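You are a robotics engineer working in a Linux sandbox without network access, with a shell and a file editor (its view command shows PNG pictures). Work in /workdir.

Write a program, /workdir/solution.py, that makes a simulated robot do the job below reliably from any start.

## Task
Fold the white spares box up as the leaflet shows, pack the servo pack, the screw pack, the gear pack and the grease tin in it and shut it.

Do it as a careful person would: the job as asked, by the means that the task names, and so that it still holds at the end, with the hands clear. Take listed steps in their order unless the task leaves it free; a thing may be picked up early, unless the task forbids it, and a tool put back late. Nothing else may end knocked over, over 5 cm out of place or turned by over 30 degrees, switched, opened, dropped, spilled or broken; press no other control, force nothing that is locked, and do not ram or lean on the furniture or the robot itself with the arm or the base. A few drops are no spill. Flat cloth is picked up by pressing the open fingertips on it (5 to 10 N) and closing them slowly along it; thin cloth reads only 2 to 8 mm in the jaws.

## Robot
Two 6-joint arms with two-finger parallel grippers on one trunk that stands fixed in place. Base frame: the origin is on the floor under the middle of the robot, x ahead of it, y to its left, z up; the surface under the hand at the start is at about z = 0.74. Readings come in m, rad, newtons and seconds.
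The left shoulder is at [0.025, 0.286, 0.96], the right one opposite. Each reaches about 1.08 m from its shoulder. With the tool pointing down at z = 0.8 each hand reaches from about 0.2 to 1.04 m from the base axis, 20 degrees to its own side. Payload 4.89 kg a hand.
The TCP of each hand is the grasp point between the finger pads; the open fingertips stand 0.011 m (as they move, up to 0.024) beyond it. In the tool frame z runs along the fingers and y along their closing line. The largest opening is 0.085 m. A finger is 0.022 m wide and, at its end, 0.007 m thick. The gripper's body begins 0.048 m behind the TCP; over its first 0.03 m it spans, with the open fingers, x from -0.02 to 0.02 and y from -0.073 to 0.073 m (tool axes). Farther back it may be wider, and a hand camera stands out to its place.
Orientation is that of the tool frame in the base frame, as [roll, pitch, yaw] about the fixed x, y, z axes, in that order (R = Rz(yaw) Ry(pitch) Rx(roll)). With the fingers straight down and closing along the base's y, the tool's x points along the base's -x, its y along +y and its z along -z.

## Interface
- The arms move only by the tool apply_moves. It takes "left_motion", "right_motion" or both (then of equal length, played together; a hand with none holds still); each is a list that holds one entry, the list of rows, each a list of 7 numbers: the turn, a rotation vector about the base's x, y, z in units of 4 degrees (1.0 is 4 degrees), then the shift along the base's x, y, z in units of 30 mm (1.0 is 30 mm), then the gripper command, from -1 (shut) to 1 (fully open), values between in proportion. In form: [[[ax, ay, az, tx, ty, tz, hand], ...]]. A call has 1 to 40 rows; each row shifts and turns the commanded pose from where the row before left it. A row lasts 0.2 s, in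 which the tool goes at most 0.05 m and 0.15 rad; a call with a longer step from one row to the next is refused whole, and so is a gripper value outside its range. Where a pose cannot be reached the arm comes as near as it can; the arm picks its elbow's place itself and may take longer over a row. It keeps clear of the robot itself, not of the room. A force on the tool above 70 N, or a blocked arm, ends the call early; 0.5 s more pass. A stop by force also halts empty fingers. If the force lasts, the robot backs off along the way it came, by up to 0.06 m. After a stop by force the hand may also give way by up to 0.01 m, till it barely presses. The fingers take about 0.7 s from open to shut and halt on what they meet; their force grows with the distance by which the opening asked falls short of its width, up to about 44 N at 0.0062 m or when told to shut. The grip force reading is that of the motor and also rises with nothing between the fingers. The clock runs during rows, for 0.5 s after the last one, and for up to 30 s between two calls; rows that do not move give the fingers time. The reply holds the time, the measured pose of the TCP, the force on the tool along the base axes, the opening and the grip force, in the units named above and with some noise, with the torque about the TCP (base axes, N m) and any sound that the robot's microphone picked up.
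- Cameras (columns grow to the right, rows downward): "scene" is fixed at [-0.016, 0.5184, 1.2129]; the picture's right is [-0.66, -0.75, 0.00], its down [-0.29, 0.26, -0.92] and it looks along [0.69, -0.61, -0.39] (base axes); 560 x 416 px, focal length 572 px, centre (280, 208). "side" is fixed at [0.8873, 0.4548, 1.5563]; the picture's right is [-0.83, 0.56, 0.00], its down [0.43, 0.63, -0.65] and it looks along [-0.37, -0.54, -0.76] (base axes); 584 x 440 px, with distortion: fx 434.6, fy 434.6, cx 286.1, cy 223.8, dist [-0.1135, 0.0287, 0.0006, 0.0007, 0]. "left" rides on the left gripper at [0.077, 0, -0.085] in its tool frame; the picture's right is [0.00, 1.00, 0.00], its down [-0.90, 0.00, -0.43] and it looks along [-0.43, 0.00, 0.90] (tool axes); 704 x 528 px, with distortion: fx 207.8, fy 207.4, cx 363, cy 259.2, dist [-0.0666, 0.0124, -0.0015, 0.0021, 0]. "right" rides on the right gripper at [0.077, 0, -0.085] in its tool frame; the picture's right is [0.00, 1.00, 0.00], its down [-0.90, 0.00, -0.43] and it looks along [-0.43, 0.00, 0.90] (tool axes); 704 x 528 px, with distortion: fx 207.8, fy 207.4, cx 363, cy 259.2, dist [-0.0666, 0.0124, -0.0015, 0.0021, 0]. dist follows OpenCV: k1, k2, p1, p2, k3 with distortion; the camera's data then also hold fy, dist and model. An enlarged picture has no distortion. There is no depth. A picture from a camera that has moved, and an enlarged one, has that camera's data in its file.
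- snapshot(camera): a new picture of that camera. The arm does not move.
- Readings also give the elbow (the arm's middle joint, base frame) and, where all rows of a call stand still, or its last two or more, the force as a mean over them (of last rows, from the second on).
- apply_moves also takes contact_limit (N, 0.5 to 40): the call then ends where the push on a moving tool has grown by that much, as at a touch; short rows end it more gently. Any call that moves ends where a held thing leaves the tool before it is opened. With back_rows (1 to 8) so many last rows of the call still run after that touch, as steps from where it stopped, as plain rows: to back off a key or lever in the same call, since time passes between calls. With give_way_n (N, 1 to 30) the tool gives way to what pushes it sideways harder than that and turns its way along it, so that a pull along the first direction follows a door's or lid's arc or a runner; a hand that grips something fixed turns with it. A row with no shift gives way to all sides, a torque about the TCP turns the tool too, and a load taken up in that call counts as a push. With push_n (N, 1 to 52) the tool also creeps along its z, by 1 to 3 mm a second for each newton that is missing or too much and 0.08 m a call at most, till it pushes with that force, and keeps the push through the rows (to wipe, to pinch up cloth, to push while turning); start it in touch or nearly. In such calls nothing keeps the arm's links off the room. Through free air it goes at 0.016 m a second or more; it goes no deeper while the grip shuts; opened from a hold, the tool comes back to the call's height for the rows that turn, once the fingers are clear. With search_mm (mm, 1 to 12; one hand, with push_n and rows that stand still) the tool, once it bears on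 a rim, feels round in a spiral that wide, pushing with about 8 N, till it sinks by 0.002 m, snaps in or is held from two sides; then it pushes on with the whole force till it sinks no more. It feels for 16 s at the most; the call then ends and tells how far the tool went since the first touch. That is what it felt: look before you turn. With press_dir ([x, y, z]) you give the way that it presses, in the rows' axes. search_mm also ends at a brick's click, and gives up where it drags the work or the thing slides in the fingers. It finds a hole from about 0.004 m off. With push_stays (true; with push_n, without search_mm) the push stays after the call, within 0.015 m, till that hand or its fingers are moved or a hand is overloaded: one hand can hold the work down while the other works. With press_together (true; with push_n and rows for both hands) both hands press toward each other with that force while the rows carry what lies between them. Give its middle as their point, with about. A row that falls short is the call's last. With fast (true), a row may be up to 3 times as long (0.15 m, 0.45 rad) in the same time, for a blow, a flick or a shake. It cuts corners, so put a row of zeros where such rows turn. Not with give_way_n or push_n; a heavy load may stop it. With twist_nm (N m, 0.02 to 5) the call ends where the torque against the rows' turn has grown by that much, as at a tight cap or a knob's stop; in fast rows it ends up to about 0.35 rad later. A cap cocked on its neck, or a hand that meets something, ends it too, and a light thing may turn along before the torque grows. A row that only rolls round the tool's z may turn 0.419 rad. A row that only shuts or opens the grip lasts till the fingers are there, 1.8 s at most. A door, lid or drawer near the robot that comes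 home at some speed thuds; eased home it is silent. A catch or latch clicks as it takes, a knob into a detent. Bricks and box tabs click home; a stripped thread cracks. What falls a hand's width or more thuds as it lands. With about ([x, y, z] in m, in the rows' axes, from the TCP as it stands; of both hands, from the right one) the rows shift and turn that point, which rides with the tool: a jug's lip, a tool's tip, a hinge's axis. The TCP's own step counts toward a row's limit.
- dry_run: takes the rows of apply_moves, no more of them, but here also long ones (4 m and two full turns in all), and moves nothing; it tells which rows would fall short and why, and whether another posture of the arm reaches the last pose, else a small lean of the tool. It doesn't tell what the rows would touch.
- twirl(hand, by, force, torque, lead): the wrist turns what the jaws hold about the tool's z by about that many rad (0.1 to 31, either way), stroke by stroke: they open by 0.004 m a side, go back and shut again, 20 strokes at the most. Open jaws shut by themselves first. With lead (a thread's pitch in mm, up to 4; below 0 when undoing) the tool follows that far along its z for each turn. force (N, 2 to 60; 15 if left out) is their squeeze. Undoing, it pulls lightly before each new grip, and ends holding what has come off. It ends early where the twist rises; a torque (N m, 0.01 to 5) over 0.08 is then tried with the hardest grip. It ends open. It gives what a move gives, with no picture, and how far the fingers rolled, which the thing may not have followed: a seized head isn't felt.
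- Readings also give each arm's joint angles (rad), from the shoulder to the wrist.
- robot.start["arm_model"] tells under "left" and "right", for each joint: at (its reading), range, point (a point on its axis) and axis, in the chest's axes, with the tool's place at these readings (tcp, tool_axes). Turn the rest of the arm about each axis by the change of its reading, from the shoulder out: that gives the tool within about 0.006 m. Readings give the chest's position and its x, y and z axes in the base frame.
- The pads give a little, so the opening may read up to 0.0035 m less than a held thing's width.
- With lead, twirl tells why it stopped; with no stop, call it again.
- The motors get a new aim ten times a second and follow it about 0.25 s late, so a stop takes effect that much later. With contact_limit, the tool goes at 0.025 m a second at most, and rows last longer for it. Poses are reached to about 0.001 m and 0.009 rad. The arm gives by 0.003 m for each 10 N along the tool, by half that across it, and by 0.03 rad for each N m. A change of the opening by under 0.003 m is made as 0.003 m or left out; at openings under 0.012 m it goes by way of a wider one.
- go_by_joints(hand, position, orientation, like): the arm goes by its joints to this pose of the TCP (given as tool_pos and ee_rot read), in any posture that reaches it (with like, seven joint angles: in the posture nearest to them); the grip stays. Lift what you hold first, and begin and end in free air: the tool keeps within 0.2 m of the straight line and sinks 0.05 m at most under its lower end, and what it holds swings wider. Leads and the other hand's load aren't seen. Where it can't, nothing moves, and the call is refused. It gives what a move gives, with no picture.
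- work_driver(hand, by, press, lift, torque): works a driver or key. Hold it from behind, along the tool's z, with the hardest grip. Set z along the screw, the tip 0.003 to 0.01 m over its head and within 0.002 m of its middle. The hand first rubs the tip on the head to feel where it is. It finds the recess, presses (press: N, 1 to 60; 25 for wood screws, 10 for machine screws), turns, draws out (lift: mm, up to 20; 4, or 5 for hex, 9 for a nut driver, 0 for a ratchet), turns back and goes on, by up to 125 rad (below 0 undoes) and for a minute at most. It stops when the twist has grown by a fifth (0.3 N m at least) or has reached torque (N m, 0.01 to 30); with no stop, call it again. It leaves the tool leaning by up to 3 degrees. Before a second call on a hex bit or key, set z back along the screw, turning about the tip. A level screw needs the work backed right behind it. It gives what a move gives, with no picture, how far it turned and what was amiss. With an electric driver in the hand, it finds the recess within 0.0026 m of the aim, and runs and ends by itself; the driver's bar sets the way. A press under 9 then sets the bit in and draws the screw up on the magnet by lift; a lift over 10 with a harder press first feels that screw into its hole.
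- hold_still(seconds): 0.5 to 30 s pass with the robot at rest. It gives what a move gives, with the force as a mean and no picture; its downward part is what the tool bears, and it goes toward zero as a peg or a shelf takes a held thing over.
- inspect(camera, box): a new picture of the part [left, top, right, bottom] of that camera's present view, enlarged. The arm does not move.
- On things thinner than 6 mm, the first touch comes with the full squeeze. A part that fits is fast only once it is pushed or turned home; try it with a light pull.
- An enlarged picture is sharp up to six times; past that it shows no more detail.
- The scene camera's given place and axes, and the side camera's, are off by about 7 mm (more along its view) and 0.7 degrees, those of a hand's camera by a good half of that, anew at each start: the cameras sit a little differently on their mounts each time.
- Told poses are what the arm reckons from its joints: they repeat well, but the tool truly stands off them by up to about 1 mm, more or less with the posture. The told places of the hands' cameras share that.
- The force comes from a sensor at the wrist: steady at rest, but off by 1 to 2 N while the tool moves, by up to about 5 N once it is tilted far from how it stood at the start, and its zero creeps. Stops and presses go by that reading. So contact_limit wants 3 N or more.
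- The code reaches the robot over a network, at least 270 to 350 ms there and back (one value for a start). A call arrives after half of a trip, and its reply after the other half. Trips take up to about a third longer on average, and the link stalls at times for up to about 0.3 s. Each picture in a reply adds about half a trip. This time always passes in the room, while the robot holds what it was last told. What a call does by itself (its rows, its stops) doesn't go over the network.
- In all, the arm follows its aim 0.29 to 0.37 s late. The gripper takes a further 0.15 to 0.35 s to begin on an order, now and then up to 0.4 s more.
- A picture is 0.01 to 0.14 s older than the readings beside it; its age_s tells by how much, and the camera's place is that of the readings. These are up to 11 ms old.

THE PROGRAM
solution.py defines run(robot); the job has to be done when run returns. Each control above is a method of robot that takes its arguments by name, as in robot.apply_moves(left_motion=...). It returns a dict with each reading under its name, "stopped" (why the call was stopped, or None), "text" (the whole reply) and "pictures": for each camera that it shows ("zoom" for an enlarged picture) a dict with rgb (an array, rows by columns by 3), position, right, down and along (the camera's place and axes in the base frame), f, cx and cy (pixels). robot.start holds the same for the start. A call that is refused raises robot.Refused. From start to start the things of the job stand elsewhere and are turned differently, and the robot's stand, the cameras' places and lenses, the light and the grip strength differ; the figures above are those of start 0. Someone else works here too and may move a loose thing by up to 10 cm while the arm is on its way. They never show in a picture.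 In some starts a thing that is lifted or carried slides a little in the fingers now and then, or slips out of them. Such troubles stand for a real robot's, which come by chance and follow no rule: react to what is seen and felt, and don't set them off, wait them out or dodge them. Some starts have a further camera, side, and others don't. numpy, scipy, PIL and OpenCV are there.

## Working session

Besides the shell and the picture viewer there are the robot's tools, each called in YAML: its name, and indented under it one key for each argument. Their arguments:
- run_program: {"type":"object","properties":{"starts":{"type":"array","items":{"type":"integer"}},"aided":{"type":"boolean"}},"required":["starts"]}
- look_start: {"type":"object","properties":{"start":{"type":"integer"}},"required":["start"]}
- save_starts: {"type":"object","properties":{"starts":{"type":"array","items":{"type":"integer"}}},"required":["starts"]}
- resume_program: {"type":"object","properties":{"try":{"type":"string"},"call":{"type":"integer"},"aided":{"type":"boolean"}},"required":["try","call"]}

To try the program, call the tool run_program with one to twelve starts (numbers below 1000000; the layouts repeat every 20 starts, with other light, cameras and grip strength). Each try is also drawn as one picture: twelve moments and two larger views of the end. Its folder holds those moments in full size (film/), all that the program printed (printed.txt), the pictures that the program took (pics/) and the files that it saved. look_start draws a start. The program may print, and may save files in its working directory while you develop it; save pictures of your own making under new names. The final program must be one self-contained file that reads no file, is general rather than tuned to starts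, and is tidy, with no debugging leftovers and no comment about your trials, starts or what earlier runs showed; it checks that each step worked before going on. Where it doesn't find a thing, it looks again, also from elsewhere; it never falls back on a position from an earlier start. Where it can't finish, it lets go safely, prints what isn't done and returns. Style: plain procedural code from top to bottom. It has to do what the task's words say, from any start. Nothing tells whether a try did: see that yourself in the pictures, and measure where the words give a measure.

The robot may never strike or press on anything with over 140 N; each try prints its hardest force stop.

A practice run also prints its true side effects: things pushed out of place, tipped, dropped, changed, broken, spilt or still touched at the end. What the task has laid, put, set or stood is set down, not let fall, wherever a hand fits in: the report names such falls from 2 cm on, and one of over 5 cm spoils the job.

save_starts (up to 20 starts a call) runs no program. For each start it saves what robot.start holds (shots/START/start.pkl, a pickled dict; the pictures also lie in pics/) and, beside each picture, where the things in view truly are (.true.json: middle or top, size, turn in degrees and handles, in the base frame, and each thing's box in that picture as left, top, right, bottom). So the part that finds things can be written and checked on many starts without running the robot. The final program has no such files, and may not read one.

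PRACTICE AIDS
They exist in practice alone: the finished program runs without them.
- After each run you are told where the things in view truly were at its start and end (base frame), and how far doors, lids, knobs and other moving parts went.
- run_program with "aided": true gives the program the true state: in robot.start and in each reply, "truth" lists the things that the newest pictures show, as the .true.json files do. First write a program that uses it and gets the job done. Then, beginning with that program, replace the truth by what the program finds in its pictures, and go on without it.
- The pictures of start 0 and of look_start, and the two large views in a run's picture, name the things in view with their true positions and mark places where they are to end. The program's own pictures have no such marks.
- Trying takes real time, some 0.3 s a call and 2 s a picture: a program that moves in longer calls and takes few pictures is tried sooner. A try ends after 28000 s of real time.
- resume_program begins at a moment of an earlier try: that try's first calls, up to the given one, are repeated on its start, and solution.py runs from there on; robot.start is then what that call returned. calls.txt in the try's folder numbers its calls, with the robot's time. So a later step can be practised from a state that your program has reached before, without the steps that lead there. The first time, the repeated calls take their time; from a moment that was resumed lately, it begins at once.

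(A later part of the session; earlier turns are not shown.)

View /workdir/m.png

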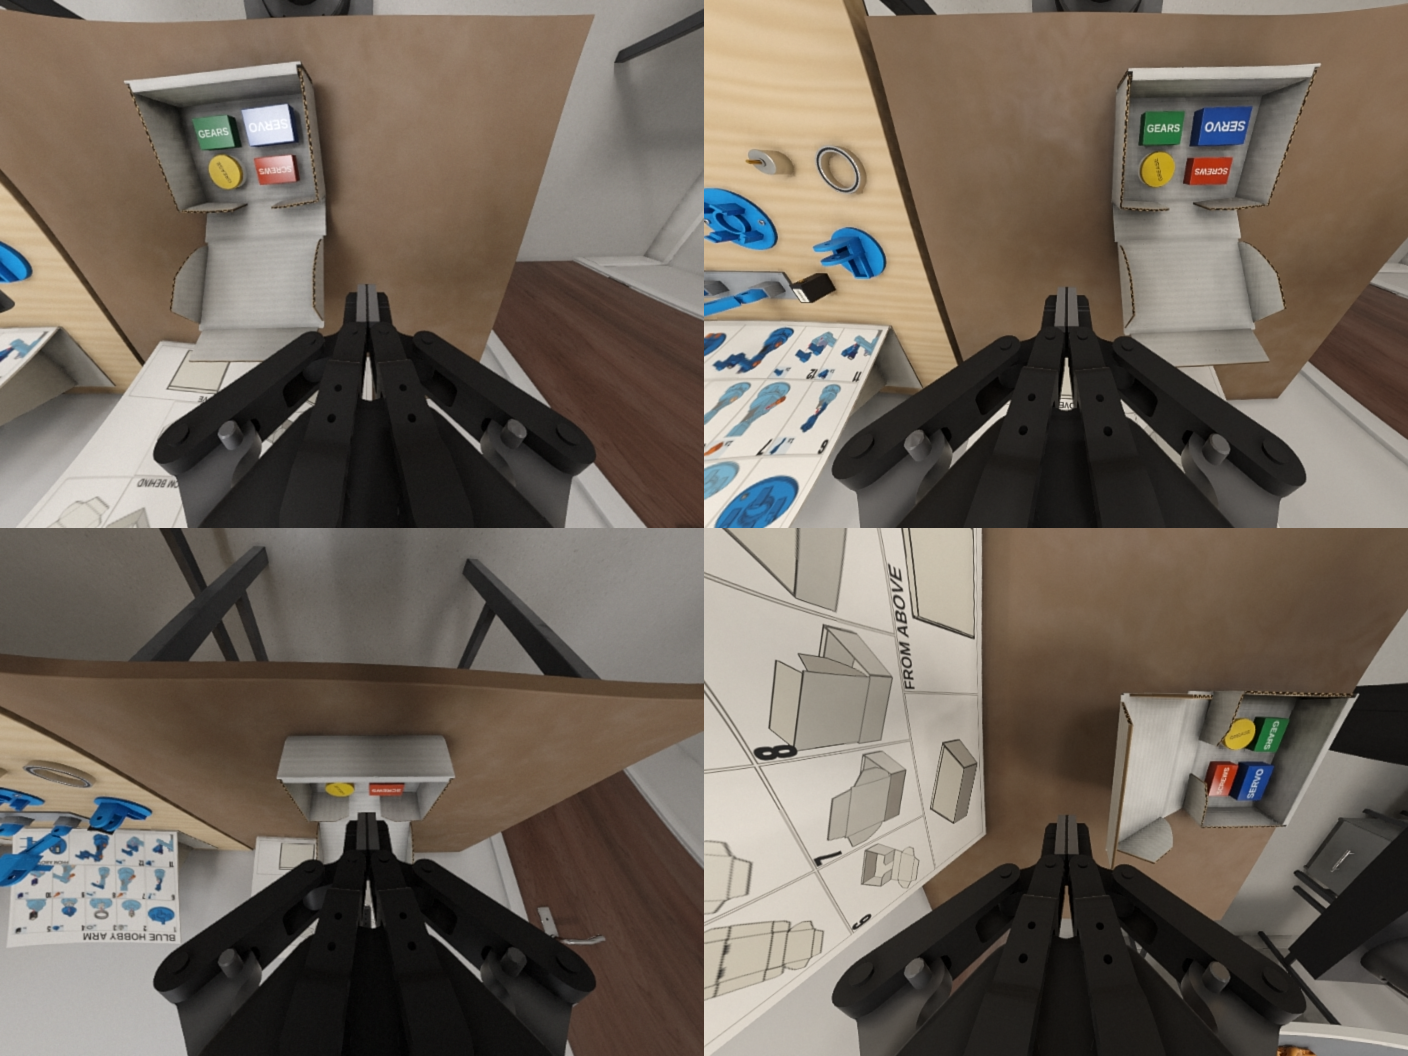

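run_program:
  starts: [150,151,152,153,154,155,156,157,158,159]
  aided: false

```text
start 150: the program ran to its end; ended at 926 s after 328 calls; force stops 0; side effects: none; picture: runs/078_start150/film.png
truly, at the start (base frame, m): white spares box middle [0.631, -0.005, 0.741], turned -80.0 degrees; servo pack middle [0.577, 0.193, 0.75], turned -156.0 degrees; white spares box inside top [0.633, -0.005, 0.743], turned -80.0 degrees; screw pack middle [0.559, -0.298, 0.748], turned -46.0 degrees; gear pack middle [0.662, 0.198, 0.748], turned 17.0 degrees; grease tin middle [0.714, -0.187, 0.748], turned 173.0 degrees; white spares box left front ear middle [0.527, 0.086, 0.741], turned to -0.0 degrees (shut 90.0, open 0.0); white spares box right front ear middle [0.563, -0.125, 0.741], turned to -0.0 degrees (shut 90.0, open 0.0); white spares box left side middle [0.613, 0.101, 0.741], turned to -0.0 degrees (shut 90.0, open 0.0); white spares box right side middle [0.649, -0.111, 0.741], turned to -0.0 degrees (shut 90.0, open 0.0); white spares box left back ear middle [0.699, 0.115, 0.741], turned to 0.0 degrees (shut 90.0, open 0.0); ring bearing middle [0.6, -0.435, 0.745], turned -90.0 degrees; white spares box inner wall middle [0.489, -0.029, 0.741], turned to -0.0 degrees (shut 90.0, open 0.0); white spares box front wall middle [0.545, -0.02, 0.741], turned to -0.0 degrees (shut 90.0, open 0.0); white spares box wall top middle [0.517, -0.024, 0.741], turned to -0.0 degrees (shut 90.0, open 0.0); white spares box back wall middle [0.717, 0.01, 0.741], turned to -0.0 degrees (shut 90.0, open 0.0)
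truly, at the end (base frame, m): white spares box middle [0.541, 0.046, 0.741], turned -89.0 degrees; servo pack middle [0.517, 0.075, 0.753], turned -88.0 degrees; white spares box inside top [0.543, 0.046, 0.743], turned -89.0 degrees; screw pack middle [0.564, 0.077, 0.751], turned -89.0 degrees; gear pack middle [0.521, 0.011, 0.751], turned 91.0 degrees; grease tin middle [0.564, 0.015, 0.751], turned 172.0 degrees; white spares box left back ear middle [0.599, 0.101, 0.767], turned to 89.4 degrees (shut 90.0, open 0.0); white spares box right back ear middle [0.601, -0.006, 0.767], turned to 89.4 degrees (shut 90.0, open 0.0); white spares box right lid wing middle [0.547, -0.031, 0.774], turned to 88.7 degrees (shut 90.0, open 0.0); white spares box left lid wing middle [0.544, 0.124, 0.774], turned to 88.2 degrees (shut 90.0, open 0.0); white spares box right side middle [0.543, -0.036, 0.767], turned to 89.3 degrees (shut 90.0, open 0.0); white spares box left side middle [0.54, 0.128, 0.767], turned to 89.3 degrees (shut 90.0, open 0.0); white spares box lid middle [0.548, 0.046, 0.793], turned to 92.4 degrees (shut 90.0, open 0.0); white spares box back wall middle [0.604, 0.048, 0.767], turned to 87.5 degrees (shut 90.0, open 0.0); white spares box right front ear middle [0.484, -0.007, 0.767], turned to 89.6 degrees (shut 90.0, open 0.0); white spares box left front ear middle [0.482, 0.098, 0.767], turned to 89.6 degrees (shut 90.0, open 0.0)
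truly, parts that move: white spares box left front ear turns from 90 (shut) to 0 (open) degrees: -0 at the start, -46.1 to 152.1 on the way, 89.6 at the end; white spares box right front ear turns from 90 (shut) to 0 (open) degrees: -0 at the start, -38.4 to 151.5 on the way, 89.6 at the end; white spares box left side turns from 90 (shut) to 0 (open) degrees: -0 at the start, -0 to 152.9 on the way, 89.3 at the end; white spares box right side turns from 90 (shut) to 0 (open) degrees: -0 at the start, -0 to 150.9 on the way, 89.3 at the end; white spares box left back ear turns from 90 (shut) to 0 (open) degrees: 0 at the start, -46.5 to 153.3 on the way, 89.4 at the end; white spares box inner wall turns from 90 (shut) to 0 (open) degrees: -0 at the start, -0.4 to 110.4 on the way, 88.6 at the end; white spares box front wall turns from 90 (shut) to 0 (open) degrees: -0 at the start, -0 to 90.3 on the way, 89.4 at the end; white spares box wall top turns from 90 (shut) to 0 (open) degrees: -0 at the start, -0.6 to 93.4 on the way, 90.6 at the end
The box is folded, packed and shut.

start 151: the program ran to its end; ended at 960 s after 341 calls; force stops 0; side effects: none; picture: runs/078_start151/film.png
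truly, at the start (base frame, m): white spares box middle [0.584, -0.014, 0.741], turned 121.0 degrees; servo pack middle [0.561, 0.268, 0.75], turned -46.0 degrees; white spares box inside top [0.583, -0.015, 0.743], turned 121.0 degrees; screw pack middle [0.747, -0.224, 0.748], turned -37.0 degrees; gear pack middle [0.786, 0.215, 0.748], turned -106.0 degrees; grease tin middle [0.641, -0.219, 0.748], turned -144.0 degrees; white spares box right front ear middle [0.604, 0.123, 0.741], turned to -0.0 degrees (shut 90.0, open 0.0); white spares box right side middle [0.529, 0.078, 0.741], turned to -0.0 degrees (shut 90.0, open 0.0); turntable middle [0.67, -0.515, 0.766], turned -90.0 degrees; white spares box right back ear middle [0.454, 0.033, 0.741], turned to 0.0 degrees (shut 90.0, open 0.0); white spares box front wall middle [0.659, 0.031, 0.741], turned to -0.0 degrees (shut 90.0, open 0.0); ring bearing middle [0.55, -0.485, 0.745], turned -90.0 degrees; white spares box wall top middle [0.683, 0.046, 0.741], turned to -0.0 degrees (shut 90.0, open 0.0); white spares box inner wall middle [0.708, 0.061, 0.741], turned to -0.0 degrees (shut 90.0, open 0.0); large servo middle [0.725, -0.605, 0.76], turned -90.0 degrees; white spares box back wall middle [0.509, -0.059, 0.741], turned to -0.0 degrees (shut 90.0, open 0.0)
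truly, at the end (base frame, m): white spares box middle [0.528, 0.05, 0.741], turned -88.0 degrees; servo pack middle [0.503, 0.079, 0.753], turned -87.0 degrees; white spares box inside top [0.529, 0.05, 0.743], turned -88.0 degrees; screw pack middle [0.55, 0.081, 0.751], turned -89.0 degrees; gear pack middle [0.509, 0.014, 0.751], turned -88.0 degrees; grease tin middle [0.552, 0.017, 0.751], turned -142.0 degrees; white spares box left back ear middle [0.585, 0.105, 0.767], turned to 89.4 degrees (shut 90.0, open 0.0); white spares box right back ear middle [0.588, -0.002, 0.767], turned to 89.4 degrees (shut 90.0, open 0.0); white spares box right lid wing middle [0.534, -0.028, 0.775], turned to 88.4 degrees (shut 90.0, open 0.0); white spares box left lid wing middle [0.529, 0.127, 0.775], turned to 88.3 degrees (shut 90.0, open 0.0); white spares box right side middle [0.53, -0.032, 0.767], turned to 89.2 degrees (shut 90.0, open 0.0); white spares box left side middle [0.525, 0.131, 0.767], turned to 89.2 degrees (shut 90.0, open 0.0); white spares box lid middle [0.535, 0.05, 0.793], turned to 91.8 degrees (shut 90.0, open 0.0); white spares box back wall middle [0.59, 0.052, 0.767], turned to 87.4 degrees (shut 90.0, open 0.0); white spares box right front ear middle [0.471, -0.005, 0.767], turned to 89.6 degrees (shut 90.0, open 0.0); white spares box left front ear middle [0.468, 0.1, 0.767], turned to 89.6 degrees (shut 90.0, open 0.0)
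truly, parts that move: white spares box right front ear turns from 90 (shut) to 0 (open) degrees: -0 at the start, -42.6 to 152.6 on the way, 89.6 at the end; white spares box right side turns from 90 (shut) to 0 (open) degrees: -0 at the start, -0 to 152 on the way, 89.2 at the end; white spares box right back ear turns from 90 (shut) to 0 (open) degrees: 0 at the start, -43 to 152.2 on the way, 89.4 at the end; white spares box front wall turns from 90 (shut) to 0 (open) degrees: -0 at the start, -0 to 90.5 on the way, 89.4 at the end; white spares box wall top turns from 90 (shut) to 0 (open) degrees: -0 at the start, -0.3 to 89.1 on the way, 88.5 at the end; white spares box inner wall turns from 90 (shut) to 0 (open) degrees: -0 at the start, -0.7 to 109.7 on the way, 90.7 at the end; white spares box back wall turns from 90 (shut) to 0 (open) degrees: -0 at the start, -0.7 to 90.5 on the way, 87.4 at the end; white spares box left back ear turns from 90 (shut) to 0 (open) degrees: 0 at the start, -46.5 to 152.1 on the way, 89.4 at the end
The box is folded, packed and shut.

start 152: the program ran to its end; ended at 1077 s after 422 calls; force stops 0; side effects: none; picture: runs/078_start152/film.png
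truly, at the start (base frame, m): white spares box middle [0.565, -0.032, 0.741], turned -62.0 degrees; servo pack middle [0.353, 0.095, 0.75], turned 30.0 degrees; white spares box inside top [0.567, -0.031, 0.743], turned -62.0 degrees; screw pack middle [0.938, -0.072, 0.748], turned 132.0 degrees; gear pack middle [0.604, 0.177, 0.748], turned -83.0 degrees; grease tin middle [0.677, -0.278, 0.748], turned 51.0 degrees; box leaflet middle [0.858, 0.23, 0.883], turned -46.0 degrees; white spares box left lid wing middle [0.673, 0.133, 0.741], turned to 0.0 degrees (shut 90.0, open 0.0); white spares box right front ear middle [0.537, -0.167, 0.741], turned to -0.0 degrees (shut 90.0, open 0.0); white spares box left back ear middle [0.593, 0.103, 0.741], turned to 0.0 degrees (shut 90.0, open 0.0); white spares box right side middle [0.615, -0.127, 0.741], turned to -0.0 degrees (shut 90.0, open 0.0); white spares box wall top middle [0.462, -0.086, 0.741], turned to -0.0 degrees (shut 90.0, open 0.0); white spares box front wall middle [0.488, -0.072, 0.741], turned to -0.0 degrees (shut 90.0, open 0.0); white spares box inner wall middle [0.437, -0.099, 0.741], turned to -0.0 degrees (shut 90.0, open 0.0); white spares box lid middle [0.715, 0.047, 0.741], turned to -0.0 degrees (shut 90.0, open 0.0); white spares box lid flap middle [0.784, 0.083, 0.741], turned to 0.0 degrees (shut 90.0, open 0.0)
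truly, at the end (base frame, m): white spares box middle [0.523, 0.04, 0.741], turned -89.0 degrees; servo pack middle [0.501, 0.07, 0.753], turned 93.0 degrees; white spares box inside top [0.525, 0.04, 0.743], turned -89.0 degrees; screw pack middle [0.546, 0.069, 0.751], turned 91.0 degrees; gear pack middle [0.503, 0.005, 0.751], turned -89.0 degrees; grease tin middle [0.545, 0.008, 0.751], turned 53.0 degrees; white spares box right back ear middle [0.583, -0.012, 0.767], turned to 89.4 degrees (shut 90.0, open 0.0); white spares box left back ear middle [0.581, 0.094, 0.767], turned to 89.4 degrees (shut 90.0, open 0.0); white spares box right lid wing middle [0.529, -0.037, 0.775], turned to 88.5 degrees (shut 90.0, open 0.0); white spares box left lid wing middle [0.526, 0.118, 0.775], turned to 88.2 degrees (shut 90.0, open 0.0); white spares box right side middle [0.525, -0.042, 0.767], turned to 89.2 degrees (shut 90.0, open 0.0); white spares box left side middle [0.521, 0.122, 0.767], turned to 89.3 degrees (shut 90.0, open 0.0); white spares box lid middle [0.53, 0.04, 0.793], turned to 91.8 degrees (shut 90.0, open 0.0); white spares box back wall middle [0.586, 0.041, 0.767], turned to 87.4 degrees (shut 90.0, open 0.0); white spares box right front ear middle [0.466, -0.014, 0.767], turned to 89.6 degrees (shut 90.0, open 0.0); white spares box left front ear middle [0.464, 0.091, 0.767], turned to 89.6 degrees (shut 90.0, open 0.0)
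truly, parts that move: white spares box left lid wing turns from 90 (shut) to 0 (open) degrees: 0 at the start, 0 to 118.9 on the way, 88.2 at the end; white spares box right front ear turns from 90 (shut) to 0 (open) degrees: -0 at the start, -46.7 to 152.5 on the way, 89.6 at the end; white spares box left back ear turns from 90 (shut) to 0 (open) degrees: 0 at the start, -46.6 to 152.2 on the way, 89.4 at the end; white spares box right side turns from 90 (shut) to 0 (open) degrees: -0 at the start, -0 to 153.1 on the way, 89.2 at the end; white spares box wall top turns from 90 (shut) to 0 (open) degrees: -0 at the start, -0 to 90.6 on the way, 89.8 at the end; white spares box front wall turns from 90 (shut) to 0 (open) degrees: -0 at the start, -0 to 90.3 on the way, 89.4 at the end; white spares box inner wall turns from 90 (shut) to 0 (open) degrees: -0 at the start, -0 to 115.6 on the way, 89.4 at the end; white spares box lid turns from 90 (shut) to 0 (open) degrees: -0 at the start, -0.1 to 91.8 on the way, 91.8 at the end
The box is folded, packed and shut.

start 153: the program ran to its end; ended at 1026 s after 391 calls; force stops 0; side effects: none; picture: runs/078_start153/film.png
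truly, at the start (base frame, m): white spares box middle [0.594, -0.001, 0.741], turned -74.0 degrees; servo pack middle [0.587, 0.229, 0.75], turned -20.0 degrees; white spares box inside top [0.596, 0.0, 0.743], turned -74.0 degrees; screw pack middle [0.496, -0.22, 0.748], turned 167.0 degrees; gear pack middle [0.77, 0.228, 0.748], turned -52.0 degrees; grease tin middle [0.619, -0.229, 0.748], turned -100.0 degrees; white spares box left side middle [0.565, 0.102, 0.741], turned to -0.0 degrees (shut 90.0, open 0.0); white spares box left back ear middle [0.648, 0.126, 0.741], turned to 0.0 degrees (shut 90.0, open 0.0); white spares box left front ear middle [0.481, 0.078, 0.741], turned to -0.0 degrees (shut 90.0, open 0.0); white spares box right side middle [0.624, -0.103, 0.741], turned to -0.0 degrees (shut 90.0, open 0.0); white spares box right front ear middle [0.54, -0.128, 0.741], turned to -0.0 degrees (shut 90.0, open 0.0); turntable middle [0.67, -0.515, 0.766], turned -90.0 degrees; ring bearing middle [0.55, -0.485, 0.745], turned -90.0 degrees; white spares box right back ear middle [0.708, -0.079, 0.741], turned to 0.0 degrees (shut 90.0, open 0.0); white spares box left lid wing middle [0.733, 0.139, 0.741], turned to 0.0 degrees (shut 90.0, open 0.0); white spares box right lid wing middle [0.786, -0.044, 0.741], turned to 0.0 degrees (shut 90.0, open 0.0)
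truly, at the end (base frame, m): white spares box middle [0.526, 0.052, 0.741], turned -91.0 degrees; servo pack middle [0.504, 0.083, 0.753], turned -91.0 degrees; white spares box inside top [0.527, 0.052, 0.743], turned -91.0 degrees; screw pack middle [0.55, 0.081, 0.751], turned 89.0 degrees; gear pack middle [0.505, 0.018, 0.751], turned 89.0 degrees; grease tin middle [0.547, 0.018, 0.751], turned -101.0 degrees; white spares box right back ear middle [0.583, -0.003, 0.767], turned to 89.5 degrees (shut 90.0, open 0.0); white spares box left back ear middle [0.585, 0.104, 0.767], turned to 89.5 degrees (shut 90.0, open 0.0); white spares box left lid wing middle [0.532, 0.129, 0.774], turned to 88.3 degrees (shut 90.0, open 0.0); white spares box right lid wing middle [0.528, -0.026, 0.774], turned to 88.3 degrees (shut 90.0, open 0.0); white spares box left side middle [0.528, 0.134, 0.767], turned to 89.2 degrees (shut 90.0, open 0.0); white spares box right side middle [0.524, -0.03, 0.767], turned to 89.2 degrees (shut 90.0, open 0.0); white spares box lid middle [0.533, 0.052, 0.793], turned to 92.3 degrees (shut 90.0, open 0.0); white spares box back wall middle [0.588, 0.05, 0.767], turned to 87.5 degrees (shut 90.0, open 0.0); white spares box left front ear middle [0.469, 0.106, 0.767], turned to 89.6 degrees (shut 90.0, open 0.0); white spares box right front ear middle [0.466, 0.001, 0.767], turned to 89.6 degrees (shut 90.0, open 0.0)
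truly, parts that move: white spares box left side turns from 90 (shut) to 0 (open) degrees: -0 at the start, -0 to 151 on the way, 89.2 at the end; white spares box left back ear turns from 90 (shut) to 0 (open) degrees: 0 at the start, -39.1 to 151 on the way, 89.5 at the end; white spares box left front ear turns from 90 (shut) to 0 (open) degrees: -0 at the start, -38.7 to 152.5 on the way, 89.6 at the end; white spares box right side turns from 90 (shut) to 0 (open) degrees: -0 at the start, -0 to 150.9 on the way, 89.2 at the end; white spares box right front ear turns from 90 (shut) to 0 (open) degrees: -0 at the start, -38.4 to 151.5 on the way, 89.6 at the end; white spares box right back ear turns from 90 (shut) to 0 (open) degrees: 0 at the start, -38.8 to 151.6 on the way, 89.5 at the end; white spares box left lid wing turns from 90 (shut) to 0 (open) degrees: 0 at the start, 0 to 119.2 on the way, 88.3 at the end; white spares box right lid wing turns from 90 (shut) to 0 (open) degrees: 0 at the start, 0 to 119.7 on the way, 88.3 at the end
The box is folded, packed and shut.

start 154: the program ran to its end; ended at 1027 s after 418 calls; force stops 0; side effects: none; picture: runs/078_start154/film.png
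truly, at the start (base frame, m): white spares box middle [0.522, -0.01, 0.741], turned -100.0 degrees; servo pack middle [0.729, 0.175, 0.75], turned -23.0 degrees; white spares box inside top [0.524, -0.01, 0.743], turned -100.0 degrees; screw pack middle [0.396, -0.177, 0.748], turned -82.0 degrees; gear pack middle [0.625, 0.203, 0.748], turned 49.0 degrees; grease tin middle [0.613, -0.224, 0.748], turned 167.0 degrees; white spares box right lid wing middle [0.675, -0.134, 0.741], turned to 0.0 degrees (shut 90.0, open 0.0); white spares box right back ear middle [0.589, -0.13, 0.741], turned to 0.0 degrees (shut 90.0, open 0.0); white spares box right side middle [0.503, -0.115, 0.741], turned to -0.0 degrees (shut 90.0, open 0.0); white spares box lid middle [0.689, -0.039, 0.741], turned to -0.0 degrees (shut 90.0, open 0.0); white spares box back wall middle [0.608, -0.025, 0.741], turned to -0.0 degrees (shut 90.0, open 0.0); white spares box left side middle [0.541, 0.096, 0.741], turned to -0.0 degrees (shut 90.0, open 0.0); white spares box lid flap middle [0.765, -0.053, 0.741], turned to 0.0 degrees (shut 90.0, open 0.0); turntable middle [0.62, -0.465, 0.766], turned -90.0 degrees; white spares box left front ear middle [0.455, 0.111, 0.741], turned to -0.0 degrees (shut 90.0, open 0.0); white spares box left back ear middle [0.626, 0.08, 0.741], turned to 0.0 degrees (shut 90.0, open 0.0)
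truly, at the end (base frame, m): white spares box middle [0.518, 0.047, 0.741], turned -87.0 degrees; servo pack middle [0.494, 0.078, 0.753], turned 94.0 degrees; white spares box inside top [0.519, 0.047, 0.743], turned -87.0 degrees; screw pack middle [0.54, 0.078, 0.751], turned -87.0 degrees; gear pack middle [0.5, 0.013, 0.751], turned 93.0 degrees; white spares box left back ear middle [0.573, 0.103, 0.767], turned to 89.4 degrees (shut 90.0, open 0.0); white spares box right back ear middle [0.579, -0.003, 0.767], turned to 89.4 degrees (shut 90.0, open 0.0); white spares box right lid wing middle [0.526, -0.03, 0.774], turned to 88.7 degrees (shut 90.0, open 0.0); white spares box left lid wing middle [0.518, 0.124, 0.774], turned to 88.0 degrees (shut 90.0, open 0.0); white spares box right side middle [0.522, -0.035, 0.767], turned to 89.3 degrees (shut 90.0, open 0.0); white spares box left side middle [0.513, 0.128, 0.767], turned to 89.4 degrees (shut 90.0, open 0.0); white spares box back wall middle [0.58, 0.05, 0.767], turned to 87.5 degrees (shut 90.0, open 0.0); white spares box lid middle [0.525, 0.047, 0.793], turned to 92.4 degrees (shut 90.0, open 0.0); white spares box right front ear middle [0.462, -0.009, 0.767], turned to 89.6 degrees (shut 90.0, open 0.0); white spares box left front ear middle [0.456, 0.096, 0.767], turned to 89.6 degrees (shut 90.0, open 0.0); white spares box wall top middle [0.459, 0.043, 0.793], turned to 90.2 degrees (shut 90.0, open 0.0)
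truly, parts that move: white spares box right lid wing turns from 90 (shut) to 0 (open) degrees: 0 at the start, 0 to 120 on the way, 88.7 at the end; white spares box right back ear turns from 90 (shut) to 0 (open) degrees: 0 at the start, -41.4 to 153.4 on the way, 89.4 at the end; white spares box right side turns from 90 (shut) to 0 (open) degrees: -0 at the start, -0 to 151.6 on the way, 89.3 at the end; white spares box lid turns from 90 (shut) to 0 (open) degrees: -0 at the start, -0.1 to 92.4 on the way, 92.4 at the end; white spares box back wall turns from 90 (shut) to 0 (open) degrees: -0 at the start, -0.6 to 90.5 on the way, 87.5 at the end; white spares box left side turns from 90 (shut) to 0 (open) degrees: -0 at the start, -0 to 151.7 on the way, 89.4 at the end; white spares box lid flap turns from 90 (shut) to 0 (open) degrees: 0 at the start, 0 to 103.7 on the way, 87.2 at the end; white spares box left front ear turns from 90 (shut) to 0 (open) degrees: -0 at the start, -41.6 to 150.8 on the way, 89.6 at the end
Trouble: the servo pack has slipped from the fingers.
The box is folded, packed and shut.

start 155: the program ran to its end; ended at 1108 s after 430 calls; force stops 0; side effects: none; picture: runs/078_start155/film.png
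truly, at the start (base frame, m): white spares box middle [0.622, -0.037, 0.741], turned -58.0 degrees; servo pack middle [0.447, 0.124, 0.75], turned 81.0 degrees; white spares box inside top [0.623, -0.036, 0.743], turned -58.0 degrees; screw pack middle [0.82, -0.202, 0.748], turned -120.0 degrees; gear pack middle [0.64, 0.171, 0.748], turned 144.0 degrees; grease tin middle [0.899, -0.06, 0.748], turned -143.0 degrees; white spares box right front ear middle [0.604, -0.174, 0.741], turned to -0.0 degrees (shut 90.0, open 0.0); box leaflet middle [0.852, 0.23, 0.883], turned -45.0 degrees; white spares box right side middle [0.678, -0.128, 0.741], turned to -0.0 degrees (shut 90.0, open 0.0); white spares box left lid wing middle [0.718, 0.135, 0.741], turned to 0.0 degrees (shut 90.0, open 0.0); white spares box left back ear middle [0.639, 0.1, 0.741], turned to 0.0 degrees (shut 90.0, open 0.0); white spares box front wall middle [0.548, -0.083, 0.741], turned to -0.0 degrees (shut 90.0, open 0.0); white spares box wall top middle [0.523, -0.098, 0.741], turned to -0.0 degrees (shut 90.0, open 0.0); white spares box inner wall middle [0.499, -0.113, 0.741], turned to -0.0 degrees (shut 90.0, open 0.0); white spares box right back ear middle [0.752, -0.082, 0.741], turned to 0.0 degrees (shut 90.0, open 0.0); white spares box left side middle [0.565, 0.055, 0.741], turned to -0.0 degrees (shut 90.0, open 0.0)
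truly, at the end (base frame, m): white spares box middle [0.529, 0.037, 0.741], turned -89.0 degrees; servo pack middle [0.506, 0.07, 0.753], turned 92.0 degrees; white spares box inside top [0.531, 0.037, 0.743], turned -89.0 degrees; screw pack middle [0.551, 0.066, 0.751], turned -89.0 degrees; gear pack middle [0.507, 0.004, 0.751], turned -89.0 degrees; grease tin middle [0.551, 0.003, 0.751], turned -144.0 degrees; white spares box right back ear middle [0.588, -0.016, 0.767], turned to 89.6 degrees (shut 90.0, open 0.0); white spares box left back ear middle [0.587, 0.091, 0.767], turned to 89.5 degrees (shut 90.0, open 0.0); white spares box right lid wing middle [0.534, -0.04, 0.774], turned to 88.9 degrees (shut 90.0, open 0.0); white spares box left lid wing middle [0.532, 0.114, 0.774], turned to 88.5 degrees (shut 90.0, open 0.0); white spares box right side middle [0.53, -0.045, 0.767], turned to 89.2 degrees (shut 90.0, open 0.0); white spares box left side middle [0.528, 0.119, 0.767], turned to 89.2 degrees (shut 90.0, open 0.0); white spares box lid middle [0.536, 0.037, 0.793], turned to 92.0 degrees (shut 90.0, open 0.0); white spares box back wall middle [0.592, 0.038, 0.767], turned to 87.5 degrees (shut 90.0, open 0.0); white spares box right front ear middle [0.471, -0.016, 0.767], turned to 89.6 degrees (shut 90.0, open 0.0); white spares box left front ear middle [0.47, 0.089, 0.767], turned to 89.6 degrees (shut 90.0, open 0.0)
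truly, parts that move: white spares box right front ear turns from 90 (shut) to 0 (open) degrees: -0 at the start, -37.8 to 153.7 on the way, 89.6 at the end; white spares box right side turns from 90 (shut) to 0 (open) degrees: -0 at the start, -0 to 150.8 on the way, 89.2 at the end; white spares box left lid wing turns from 90 (shut) to 0 (open) degrees: 0 at the start, 0 to 119.9 on the way, 88.5 at the end; white spares box left back ear turns from 90 (shut) to 0 (open) degrees: 0 at the start, -43.3 to 152.8 on the way, 89.5 at the end; white spares box front wall turns from 90 (shut) to 0 (open) degrees: -0 at the start, -0 to 90.6 on the way, 89.5 at the end; white spares box wall top turns from 90 (shut) to 0 (open) degrees: -0 at the start, -0 to 85.3 on the way, 80.8 at the end; white spares box inner wall turns from 90 (shut) to 0 (open) degrees: -0 at the start, -0 to 128.9 on the way, 98.3 at the end; white spares box right back ear turns from 90 (shut) to 0 (open) degrees: 0 at the start, -38.2 to 152 on the way, 89.6 at the end
The box is folded, packed and shut.

start 156: the program ran to its end; ended at 915 s after 319 calls; force stops 0; side effects: none; picture: runs/078_start156/film.png
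truly, at the start (base frame, m): white spares box middle [0.573, 0.023, 0.741], turned -58.0 degrees; servo pack middle [0.714, 0.28, 0.75], turned 173.0 degrees; white spares box inside top [0.575, 0.024, 0.743], turned -58.0 degrees; screw pack middle [0.686, -0.258, 0.748], turned -156.0 degrees; gear pack middle [0.507, 0.199, 0.748], turned -90.0 degrees; grease tin middle [0.662, -0.158, 0.748], turned -166.0 degrees; white spares box left back ear middle [0.591, 0.159, 0.741], turned to 0.0 degrees (shut 90.0, open 0.0); white spares box left lid wing middle [0.67, 0.194, 0.741], turned to 0.0 degrees (shut 90.0, open 0.0); white spares box left side middle [0.517, 0.114, 0.741], turned to -0.0 degrees (shut 90.0, open 0.0); white spares box lid middle [0.717, 0.111, 0.741], turned to -0.0 degrees (shut 90.0, open 0.0); white spares box back wall middle [0.648, 0.068, 0.741], turned to -0.0 degrees (shut 90.0, open 0.0); ring bearing middle [0.55, -0.385, 0.745], turned -90.0 degrees; white spares box right front ear middle [0.555, -0.114, 0.741], turned to -0.0 degrees (shut 90.0, open 0.0); white spares box left front ear middle [0.443, 0.068, 0.741], turned to -0.0 degrees (shut 90.0, open 0.0); white spares box lid flap middle [0.783, 0.152, 0.741], turned to 0.0 degrees (shut 90.0, open 0.0); turntable middle [0.67, -0.415, 0.766], turned -90.0 degrees
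truly, at the end (base frame, m): white spares box middle [0.528, 0.043, 0.741], turned -91.0 degrees; servo pack middle [0.509, 0.074, 0.753], turned 90.0 degrees; white spares box inside top [0.529, 0.043, 0.743], turned -91.0 degrees; screw pack middle [0.555, 0.073, 0.751], turned -91.0 degrees; gear pack middle [0.508, 0.009, 0.751], turned -91.0 degrees; grease tin middle [0.552, 0.01, 0.751], turned -167.0 degrees; white spares box right back ear middle [0.585, -0.011, 0.767], turned to 89.4 degrees (shut 90.0, open 0.0); white spares box left back ear middle [0.587, 0.095, 0.767], turned to 89.4 degrees (shut 90.0, open 0.0); white spares box left lid wing middle [0.533, 0.121, 0.774], turned to 88.2 degrees (shut 90.0, open 0.0); white spares box right lid wing middle [0.531, -0.035, 0.774], turned to 88.2 degrees (shut 90.0, open 0.0); white spares box left side middle [0.529, 0.125, 0.767], turned to 89.3 degrees (shut 90.0, open 0.0); white spares box right side middle [0.526, -0.039, 0.767], turned to 89.3 degrees (shut 90.0, open 0.0); white spares box lid middle [0.535, 0.043, 0.793], turned to 92.4 degrees (shut 90.0, open 0.0); white spares box back wall middle [0.59, 0.042, 0.767], turned to 87.5 degrees (shut 90.0, open 0.0); white spares box left front ear middle [0.47, 0.097, 0.767], turned to 89.6 degrees (shut 90.0, open 0.0); white spares box right front ear middle [0.468, -0.008, 0.767], turned to 89.6 degrees (shut 90.0, open 0.0)
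truly, parts that move: white spares box left back ear turns from 90 (shut) to 0 (open) degrees: 0 at the start, -41.4 to 151.8 on the way, 89.4 at the end; white spares box left lid wing turns from 90 (shut) to 0 (open) degrees: 0 at the start, 0 to 120.9 on the way, 88.2 at the end; white spares box left side turns from 90 (shut) to 0 (open) degrees: -0 at the start, -0 to 151.6 on the way, 89.3 at the end; white spares box lid turns from 90 (shut) to 0 (open) degrees: -0 at the start, -0.1 to 92.4 on the way, 92.4 at the end; white spares box back wall turns from 90 (shut) to 0 (open) degrees: -0 at the start, -1.1 to 90.5 on the way, 87.5 at the end; white spares box right front ear turns from 90 (shut) to 0 (open) degrees: -0 at the start, -36.4 to 152.3 on the way, 89.6 at the end; white spares box left front ear turns from 90 (shut) to 0 (open) degrees: -0 at the start, -41 to 152.5 on the way, 89.6 at the end; white spares box lid flap turns from 90 (shut) to 0 (open) degrees: 0 at the start, 0 to 102.6 on the way, 87.3 at the end
The box is folded, packed and shut.

start 157: the program ran to its end; ended at 1022 s after 368 calls; force stops 0; side effects: none; picture: runs/078_start157/film.png
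truly, at the start (base frame, m): white spares box middle [0.547, 0.05, 0.741], turned 108.0 degrees; servo pack middle [0.505, 0.248, 0.75], turned 60.0 degrees; white spares box inside top [0.545, 0.049, 0.743], turned 108.0 degrees; screw pack middle [0.651, -0.144, 0.748], turned -128.0 degrees; gear pack middle [0.578, 0.292, 0.748], turned 38.0 degrees; grease tin middle [0.576, -0.151, 0.748], turned -173.0 degrees; turntable middle [0.62, -0.465, 0.766], turned -90.0 degrees; white spares box right front ear middle [0.596, 0.179, 0.741], turned to -0.0 degrees (shut 90.0, open 0.0); white spares box right side middle [0.513, 0.151, 0.741], turned to -0.0 degrees (shut 90.0, open 0.0); white spares box left front ear middle [0.664, -0.024, 0.741], turned to -0.0 degrees (shut 90.0, open 0.0); large servo middle [0.675, -0.555, 0.76], turned -90.0 degrees; white spares box left side middle [0.581, -0.052, 0.741], turned to -0.0 degrees (shut 90.0, open 0.0); ring bearing middle [0.5, -0.435, 0.745], turned -90.0 degrees; white spares box right back ear middle [0.431, 0.124, 0.741], turned to 0.0 degrees (shut 90.0, open 0.0); white spares box front wall middle [0.63, 0.077, 0.741], turned to -0.0 degrees (shut 90.0, open 0.0); white spares box wall top middle [0.657, 0.086, 0.741], turned to -0.0 degrees (shut 90.0, open 0.0)
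truly, at the end (base frame, m): white spares box middle [0.527, 0.04, 0.741], turned -92.0 degrees; servo pack middle [0.506, 0.072, 0.753], turned 88.0 degrees; white spares box inside top [0.529, 0.04, 0.743], turned -92.0 degrees; screw pack middle [0.551, 0.069, 0.751], turned -93.0 degrees; gear pack middle [0.504, 0.007, 0.751], turned -92.0 degrees; grease tin middle [0.548, 0.005, 0.751], turned -173.0 degrees; white spares box right back ear middle [0.583, -0.016, 0.767], turned to 89.5 degrees (shut 90.0, open 0.0); white spares box left back ear middle [0.587, 0.091, 0.767], turned to 89.5 degrees (shut 90.0, open 0.0); white spares box left lid wing middle [0.534, 0.117, 0.774], turned to 88.4 degrees (shut 90.0, open 0.0); white spares box right lid wing middle [0.528, -0.038, 0.774], turned to 88.4 degrees (shut 90.0, open 0.0); white spares box left side middle [0.53, 0.122, 0.767], turned to 89.2 degrees (shut 90.0, open 0.0); white spares box right side middle [0.524, -0.042, 0.767], turned to 89.2 degrees (shut 90.0, open 0.0); white spares box lid middle [0.534, 0.039, 0.793], turned to 91.9 degrees (shut 90.0, open 0.0); white spares box back wall middle [0.59, 0.037, 0.767], turned to 87.5 degrees (shut 90.0, open 0.0); white spares box left front ear middle [0.471, 0.094, 0.767], turned to 89.6 degrees (shut 90.0, open 0.0); white spares box right front ear middle [0.467, -0.011, 0.767], turned to 89.6 degrees (shut 90.0, open 0.0)
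truly, parts that move: white spares box right front ear turns from 90 (shut) to 0 (open) degrees: -0 at the start, -44.4 to 152.2 on the way, 89.6 at the end; white spares box right side turns from 90 (shut) to 0 (open) degrees: -0 at the start, -0 to 152.4 on the way, 89.2 at the end; white spares box left front ear turns from 90 (shut) to 0 (open) degrees: -0 at the start, -43.5 to 152.6 on the way, 89.6 at the end; white spares box left side turns from 90 (shut) to 0 (open) degrees: -0 at the start, -0 to 152.2 on the way, 89.2 at the end; white spares box right back ear turns from 90 (shut) to 0 (open) degrees: 0 at the start, -44.8 to 152.9 on the way, 89.5 at the end; white spares box front wall turns from 90 (shut) to 0 (open) degrees: -0 at the start, -0.1 to 90.6 on the way, 89.4 at the end; white spares box wall top turns from 90 (shut) to 0 (open) degrees: -0 at the start, -0 to 88.1 on the way, 87.2 at the end; white spares box left back ear turns from 90 (shut) to 0 (open) degrees: 0 at the start, -43.9 to 151 on the way, 89.5 at the end
Trouble: the screw pack has slipped from the fingers.
The box is folded, packed and shut.

start 158: the program ran to its end; ended at 1027 s after 394 calls; force stops 0; side effects: none; picture: runs/078_start158/film.png
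truly, at the start (base frame, m): white spares box middle [0.619, 0.141, 0.741], turned -100.0 degrees; servo pack middle [0.464, 0.409, 0.75], turned 139.0 degrees; white spares box inside top [0.621, 0.141, 0.743], turned -100.0 degrees; screw pack middle [0.738, -0.116, 0.748], turned -20.0 degrees; gear pack middle [0.816, 0.286, 0.748], turned -117.0 degrees; grease tin middle [0.5, -0.013, 0.748], turned -112.0 degrees; white spares box right side middle [0.601, 0.035, 0.741], turned to -0.0 degrees (shut 90.0, open 0.0); white spares box right front ear middle [0.515, 0.05, 0.741], turned to -0.0 degrees (shut 90.0, open 0.0); white spares box right back ear middle [0.686, 0.021, 0.741], turned to 0.0 degrees (shut 90.0, open 0.0); ring bearing middle [0.55, -0.335, 0.745], turned -90.0 degrees; white spares box left front ear middle [0.551, 0.261, 0.741], turned to -0.0 degrees (shut 90.0, open 0.0); white spares box left side middle [0.637, 0.247, 0.741], turned to -0.0 degrees (shut 90.0, open 0.0); turntable middle [0.67, -0.365, 0.766], turned -90.0 degrees; white spares box right lid wing middle [0.772, 0.017, 0.741], turned to 0.0 degrees (shut 90.0, open 0.0); white spares box left back ear middle [0.723, 0.231, 0.741], turned to 0.0 degrees (shut 90.0, open 0.0); white spares box front wall middle [0.533, 0.156, 0.741], turned to -0.0 degrees (shut 90.0, open 0.0)
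truly, at the end (base frame, m): white spares box middle [0.527, 0.053, 0.741], turned -87.0 degrees; servo pack middle [0.503, 0.084, 0.753], turned 94.0 degrees; white spares box inside top [0.529, 0.053, 0.743], turned -87.0 degrees; screw pack middle [0.55, 0.083, 0.751], turned -88.0 degrees; gear pack middle [0.507, 0.02, 0.751], turned -87.0 degrees; grease tin middle [0.551, 0.021, 0.751], turned -108.0 degrees; white spares box left back ear middle [0.583, 0.109, 0.767], turned to 89.4 degrees (shut 90.0, open 0.0); white spares box right back ear middle [0.588, 0.002, 0.767], turned to 89.4 degrees (shut 90.0, open 0.0); white spares box right lid wing middle [0.535, -0.024, 0.775], turned to 88.3 degrees (shut 90.0, open 0.0); white spares box left lid wing middle [0.528, 0.13, 0.775], turned to 88.5 degrees (shut 90.0, open 0.0); white spares box right side middle [0.531, -0.029, 0.767], turned to 89.2 degrees (shut 90.0, open 0.0); white spares box left side middle [0.523, 0.135, 0.767], turned to 89.2 degrees (shut 90.0, open 0.0); white spares box lid middle [0.534, 0.053, 0.793], turned to 91.9 degrees (shut 90.0, open 0.0); white spares box back wall middle [0.59, 0.056, 0.767], turned to 87.4 degrees (shut 90.0, open 0.0); white spares box right front ear middle [0.471, -0.002, 0.767], turned to 89.6 degrees (shut 90.0, open 0.0); white spares box left front ear middle [0.466, 0.103, 0.767], turned to 89.6 degrees (shut 90.0, open 0.0)
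truly, parts that move: white spares box right side turns from 90 (shut) to 0 (open) degrees: -0 at the start, -0 to 151.9 on the way, 89.2 at the end; white spares box right front ear turns from 90 (shut) to 0 (open) degrees: -0 at the start, -42.3 to 152 on the way, 89.6 at the end; white spares box right back ear turns from 90 (shut) to 0 (open) degrees: 0 at the start, -42.7 to 151.8 on the way, 89.4 at the end; white spares box left front ear turns from 90 (shut) to 0 (open) degrees: -0 at the start, -41.7 to 154 on the way, 89.6 at the end; white spares box left side turns from 90 (shut) to 0 (open) degrees: -0 at the start, -0 to 151.7 on the way, 89.2 at the end; white spares box right lid wing turns from 90 (shut) to 0 (open) degrees: 0 at the start, 0 to 119.6 on the way, 88.3 at the end; white spares box left back ear turns from 90 (shut) to 0 (open) degrees: 0 at the start, -42.1 to 152.6 on the way, 89.4 at the end; white spares box front wall turns from 90 (shut) to 0 (open) degrees: -0 at the start, -0 to 90.3 on the way, 89.4 at the end
Trouble: the gear pack has slipped from the fingers.
Trouble: the gear pack has slipped from the fingers.
The box is folded, packed and shut.

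start 159: the program ran to its end; ended at 907 s after 328 calls; force stops 0; side effects: none; picture: runs/078_start159/film.png
truly, at the start (base frame, m): white spares box middle [0.569, 0.09, 0.741], turned -74.0 degrees; servo pack middle [0.503, 0.323, 0.75], turned 28.0 degrees; white spares box inside top [0.57, 0.091, 0.743], turned -74.0 degrees; screw pack middle [0.571, -0.236, 0.748], turned -15.0 degrees; gear pack middle [0.481, 0.243, 0.748], turned 15.0 degrees; grease tin middle [0.753, -0.1, 0.748], turned -72.0 degrees; turntable middle [0.62, -0.415, 0.766], turned -90.0 degrees; large servo middle [0.675, -0.505, 0.76], turned -90.0 degrees; ring bearing middle [0.5, -0.385, 0.745], turned -90.0 degrees; white spares box right back ear middle [0.681, 0.011, 0.741], turned to 0.0 degrees (shut 90.0, open 0.0); white spares box right side middle [0.597, -0.013, 0.741], turned to 0.0 degrees (shut 90.0, open 0.0); white spares box left back ear middle [0.623, 0.217, 0.741], turned to 0.0 degrees (shut 90.0, open 0.0); white spares box left side middle [0.54, 0.194, 0.741], turned to -0.0 degrees (shut 90.0, open 0.0); base motor middle [0.49, -0.47, 0.755], turned -90.0 degrees; white spares box right front ear middle [0.513, -0.036, 0.741], turned to -0.0 degrees (shut 90.0, open 0.0); white spares box right lid wing middle [0.76, 0.045, 0.741], turned to 0.0 degrees (shut 90.0, open 0.0)
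truly, at the end (base frame, m): white spares box middle [0.526, 0.048, 0.741], turned -91.0 degrees; servo pack middle [0.505, 0.079, 0.753], turned 89.0 degrees; white spares box inside top [0.528, 0.048, 0.743], turned -91.0 degrees; screw pack middle [0.551, 0.077, 0.751], turned 89.0 degrees; gear pack middle [0.505, 0.015, 0.751], turned 89.0 degrees; grease tin middle [0.549, 0.015, 0.751], turned -133.0 degrees; white spares box right back ear middle [0.584, -0.006, 0.767], turned to 89.4 degrees (shut 90.0, open 0.0); white spares box left back ear middle [0.586, 0.1, 0.767], turned to 89.4 degrees (shut 90.0, open 0.0); white spares box left lid wing middle [0.532, 0.126, 0.774], turned to 87.9 degrees (shut 90.0, open 0.0); white spares box right lid wing middle [0.529, -0.03, 0.774], turned to 88.4 degrees (shut 90.0, open 0.0); white spares box left side middle [0.528, 0.13, 0.767], turned to 89.5 degrees (shut 90.0, open 0.0); white spares box right side middle [0.524, -0.034, 0.767], turned to 89.2 degrees (shut 90.0, open 0.0); white spares box lid middle [0.533, 0.048, 0.793], turned to 92.4 degrees (shut 90.0, open 0.0); white spares box back wall middle [0.589, 0.047, 0.767], turned to 87.5 degrees (shut 90.0, open 0.0); white spares box left front ear middle [0.469, 0.102, 0.767], turned to 89.6 degrees (shut 90.0, open 0.0); white spares box right front ear middle [0.467, -0.003, 0.767], turned to 89.6 degrees (shut 90.0, open 0.0)
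truly, parts that move: white spares box right back ear turns from 90 (shut) to 0 (open) degrees: 0 at the start, -40.8 to 152.5 on the way, 89.4 at the end; white spares box right side turns from 90 (shut) to 0 (open) degrees: 0 at the start, 0 to 151.4 on the way, 89.2 at the end; white spares box left back ear turns from 90 (shut) to 0 (open) degrees: 0 at the start, -46.9 to 151.4 on the way, 89.4 at the end; white spares box left side turns from 90 (shut) to 0 (open) degrees: -0 at the start, -0 to 153 on the way, 89.5 at the end; white spares box right front ear turns from 90 (shut) to 0 (open) degrees: -0 at the start, -40.4 to 151.5 on the way, 89.6 at the end; white spares box right lid wing turns from 90 (shut) to 0 (open) degrees: 0 at the start, 0 to 117.7 on the way, 88.4 at the end; white spares box back wall turns from 90 (shut) to 0 (open) degrees: -0 at the start, -1.1 to 90.5 on the way, 87.5 at the end; white spares box left front ear turns from 90 (shut) to 0 (open) degrees: -0 at the start, -46.5 to 152.7 on the way, 89.6 at the end
The box is folded, packed and shut.
```

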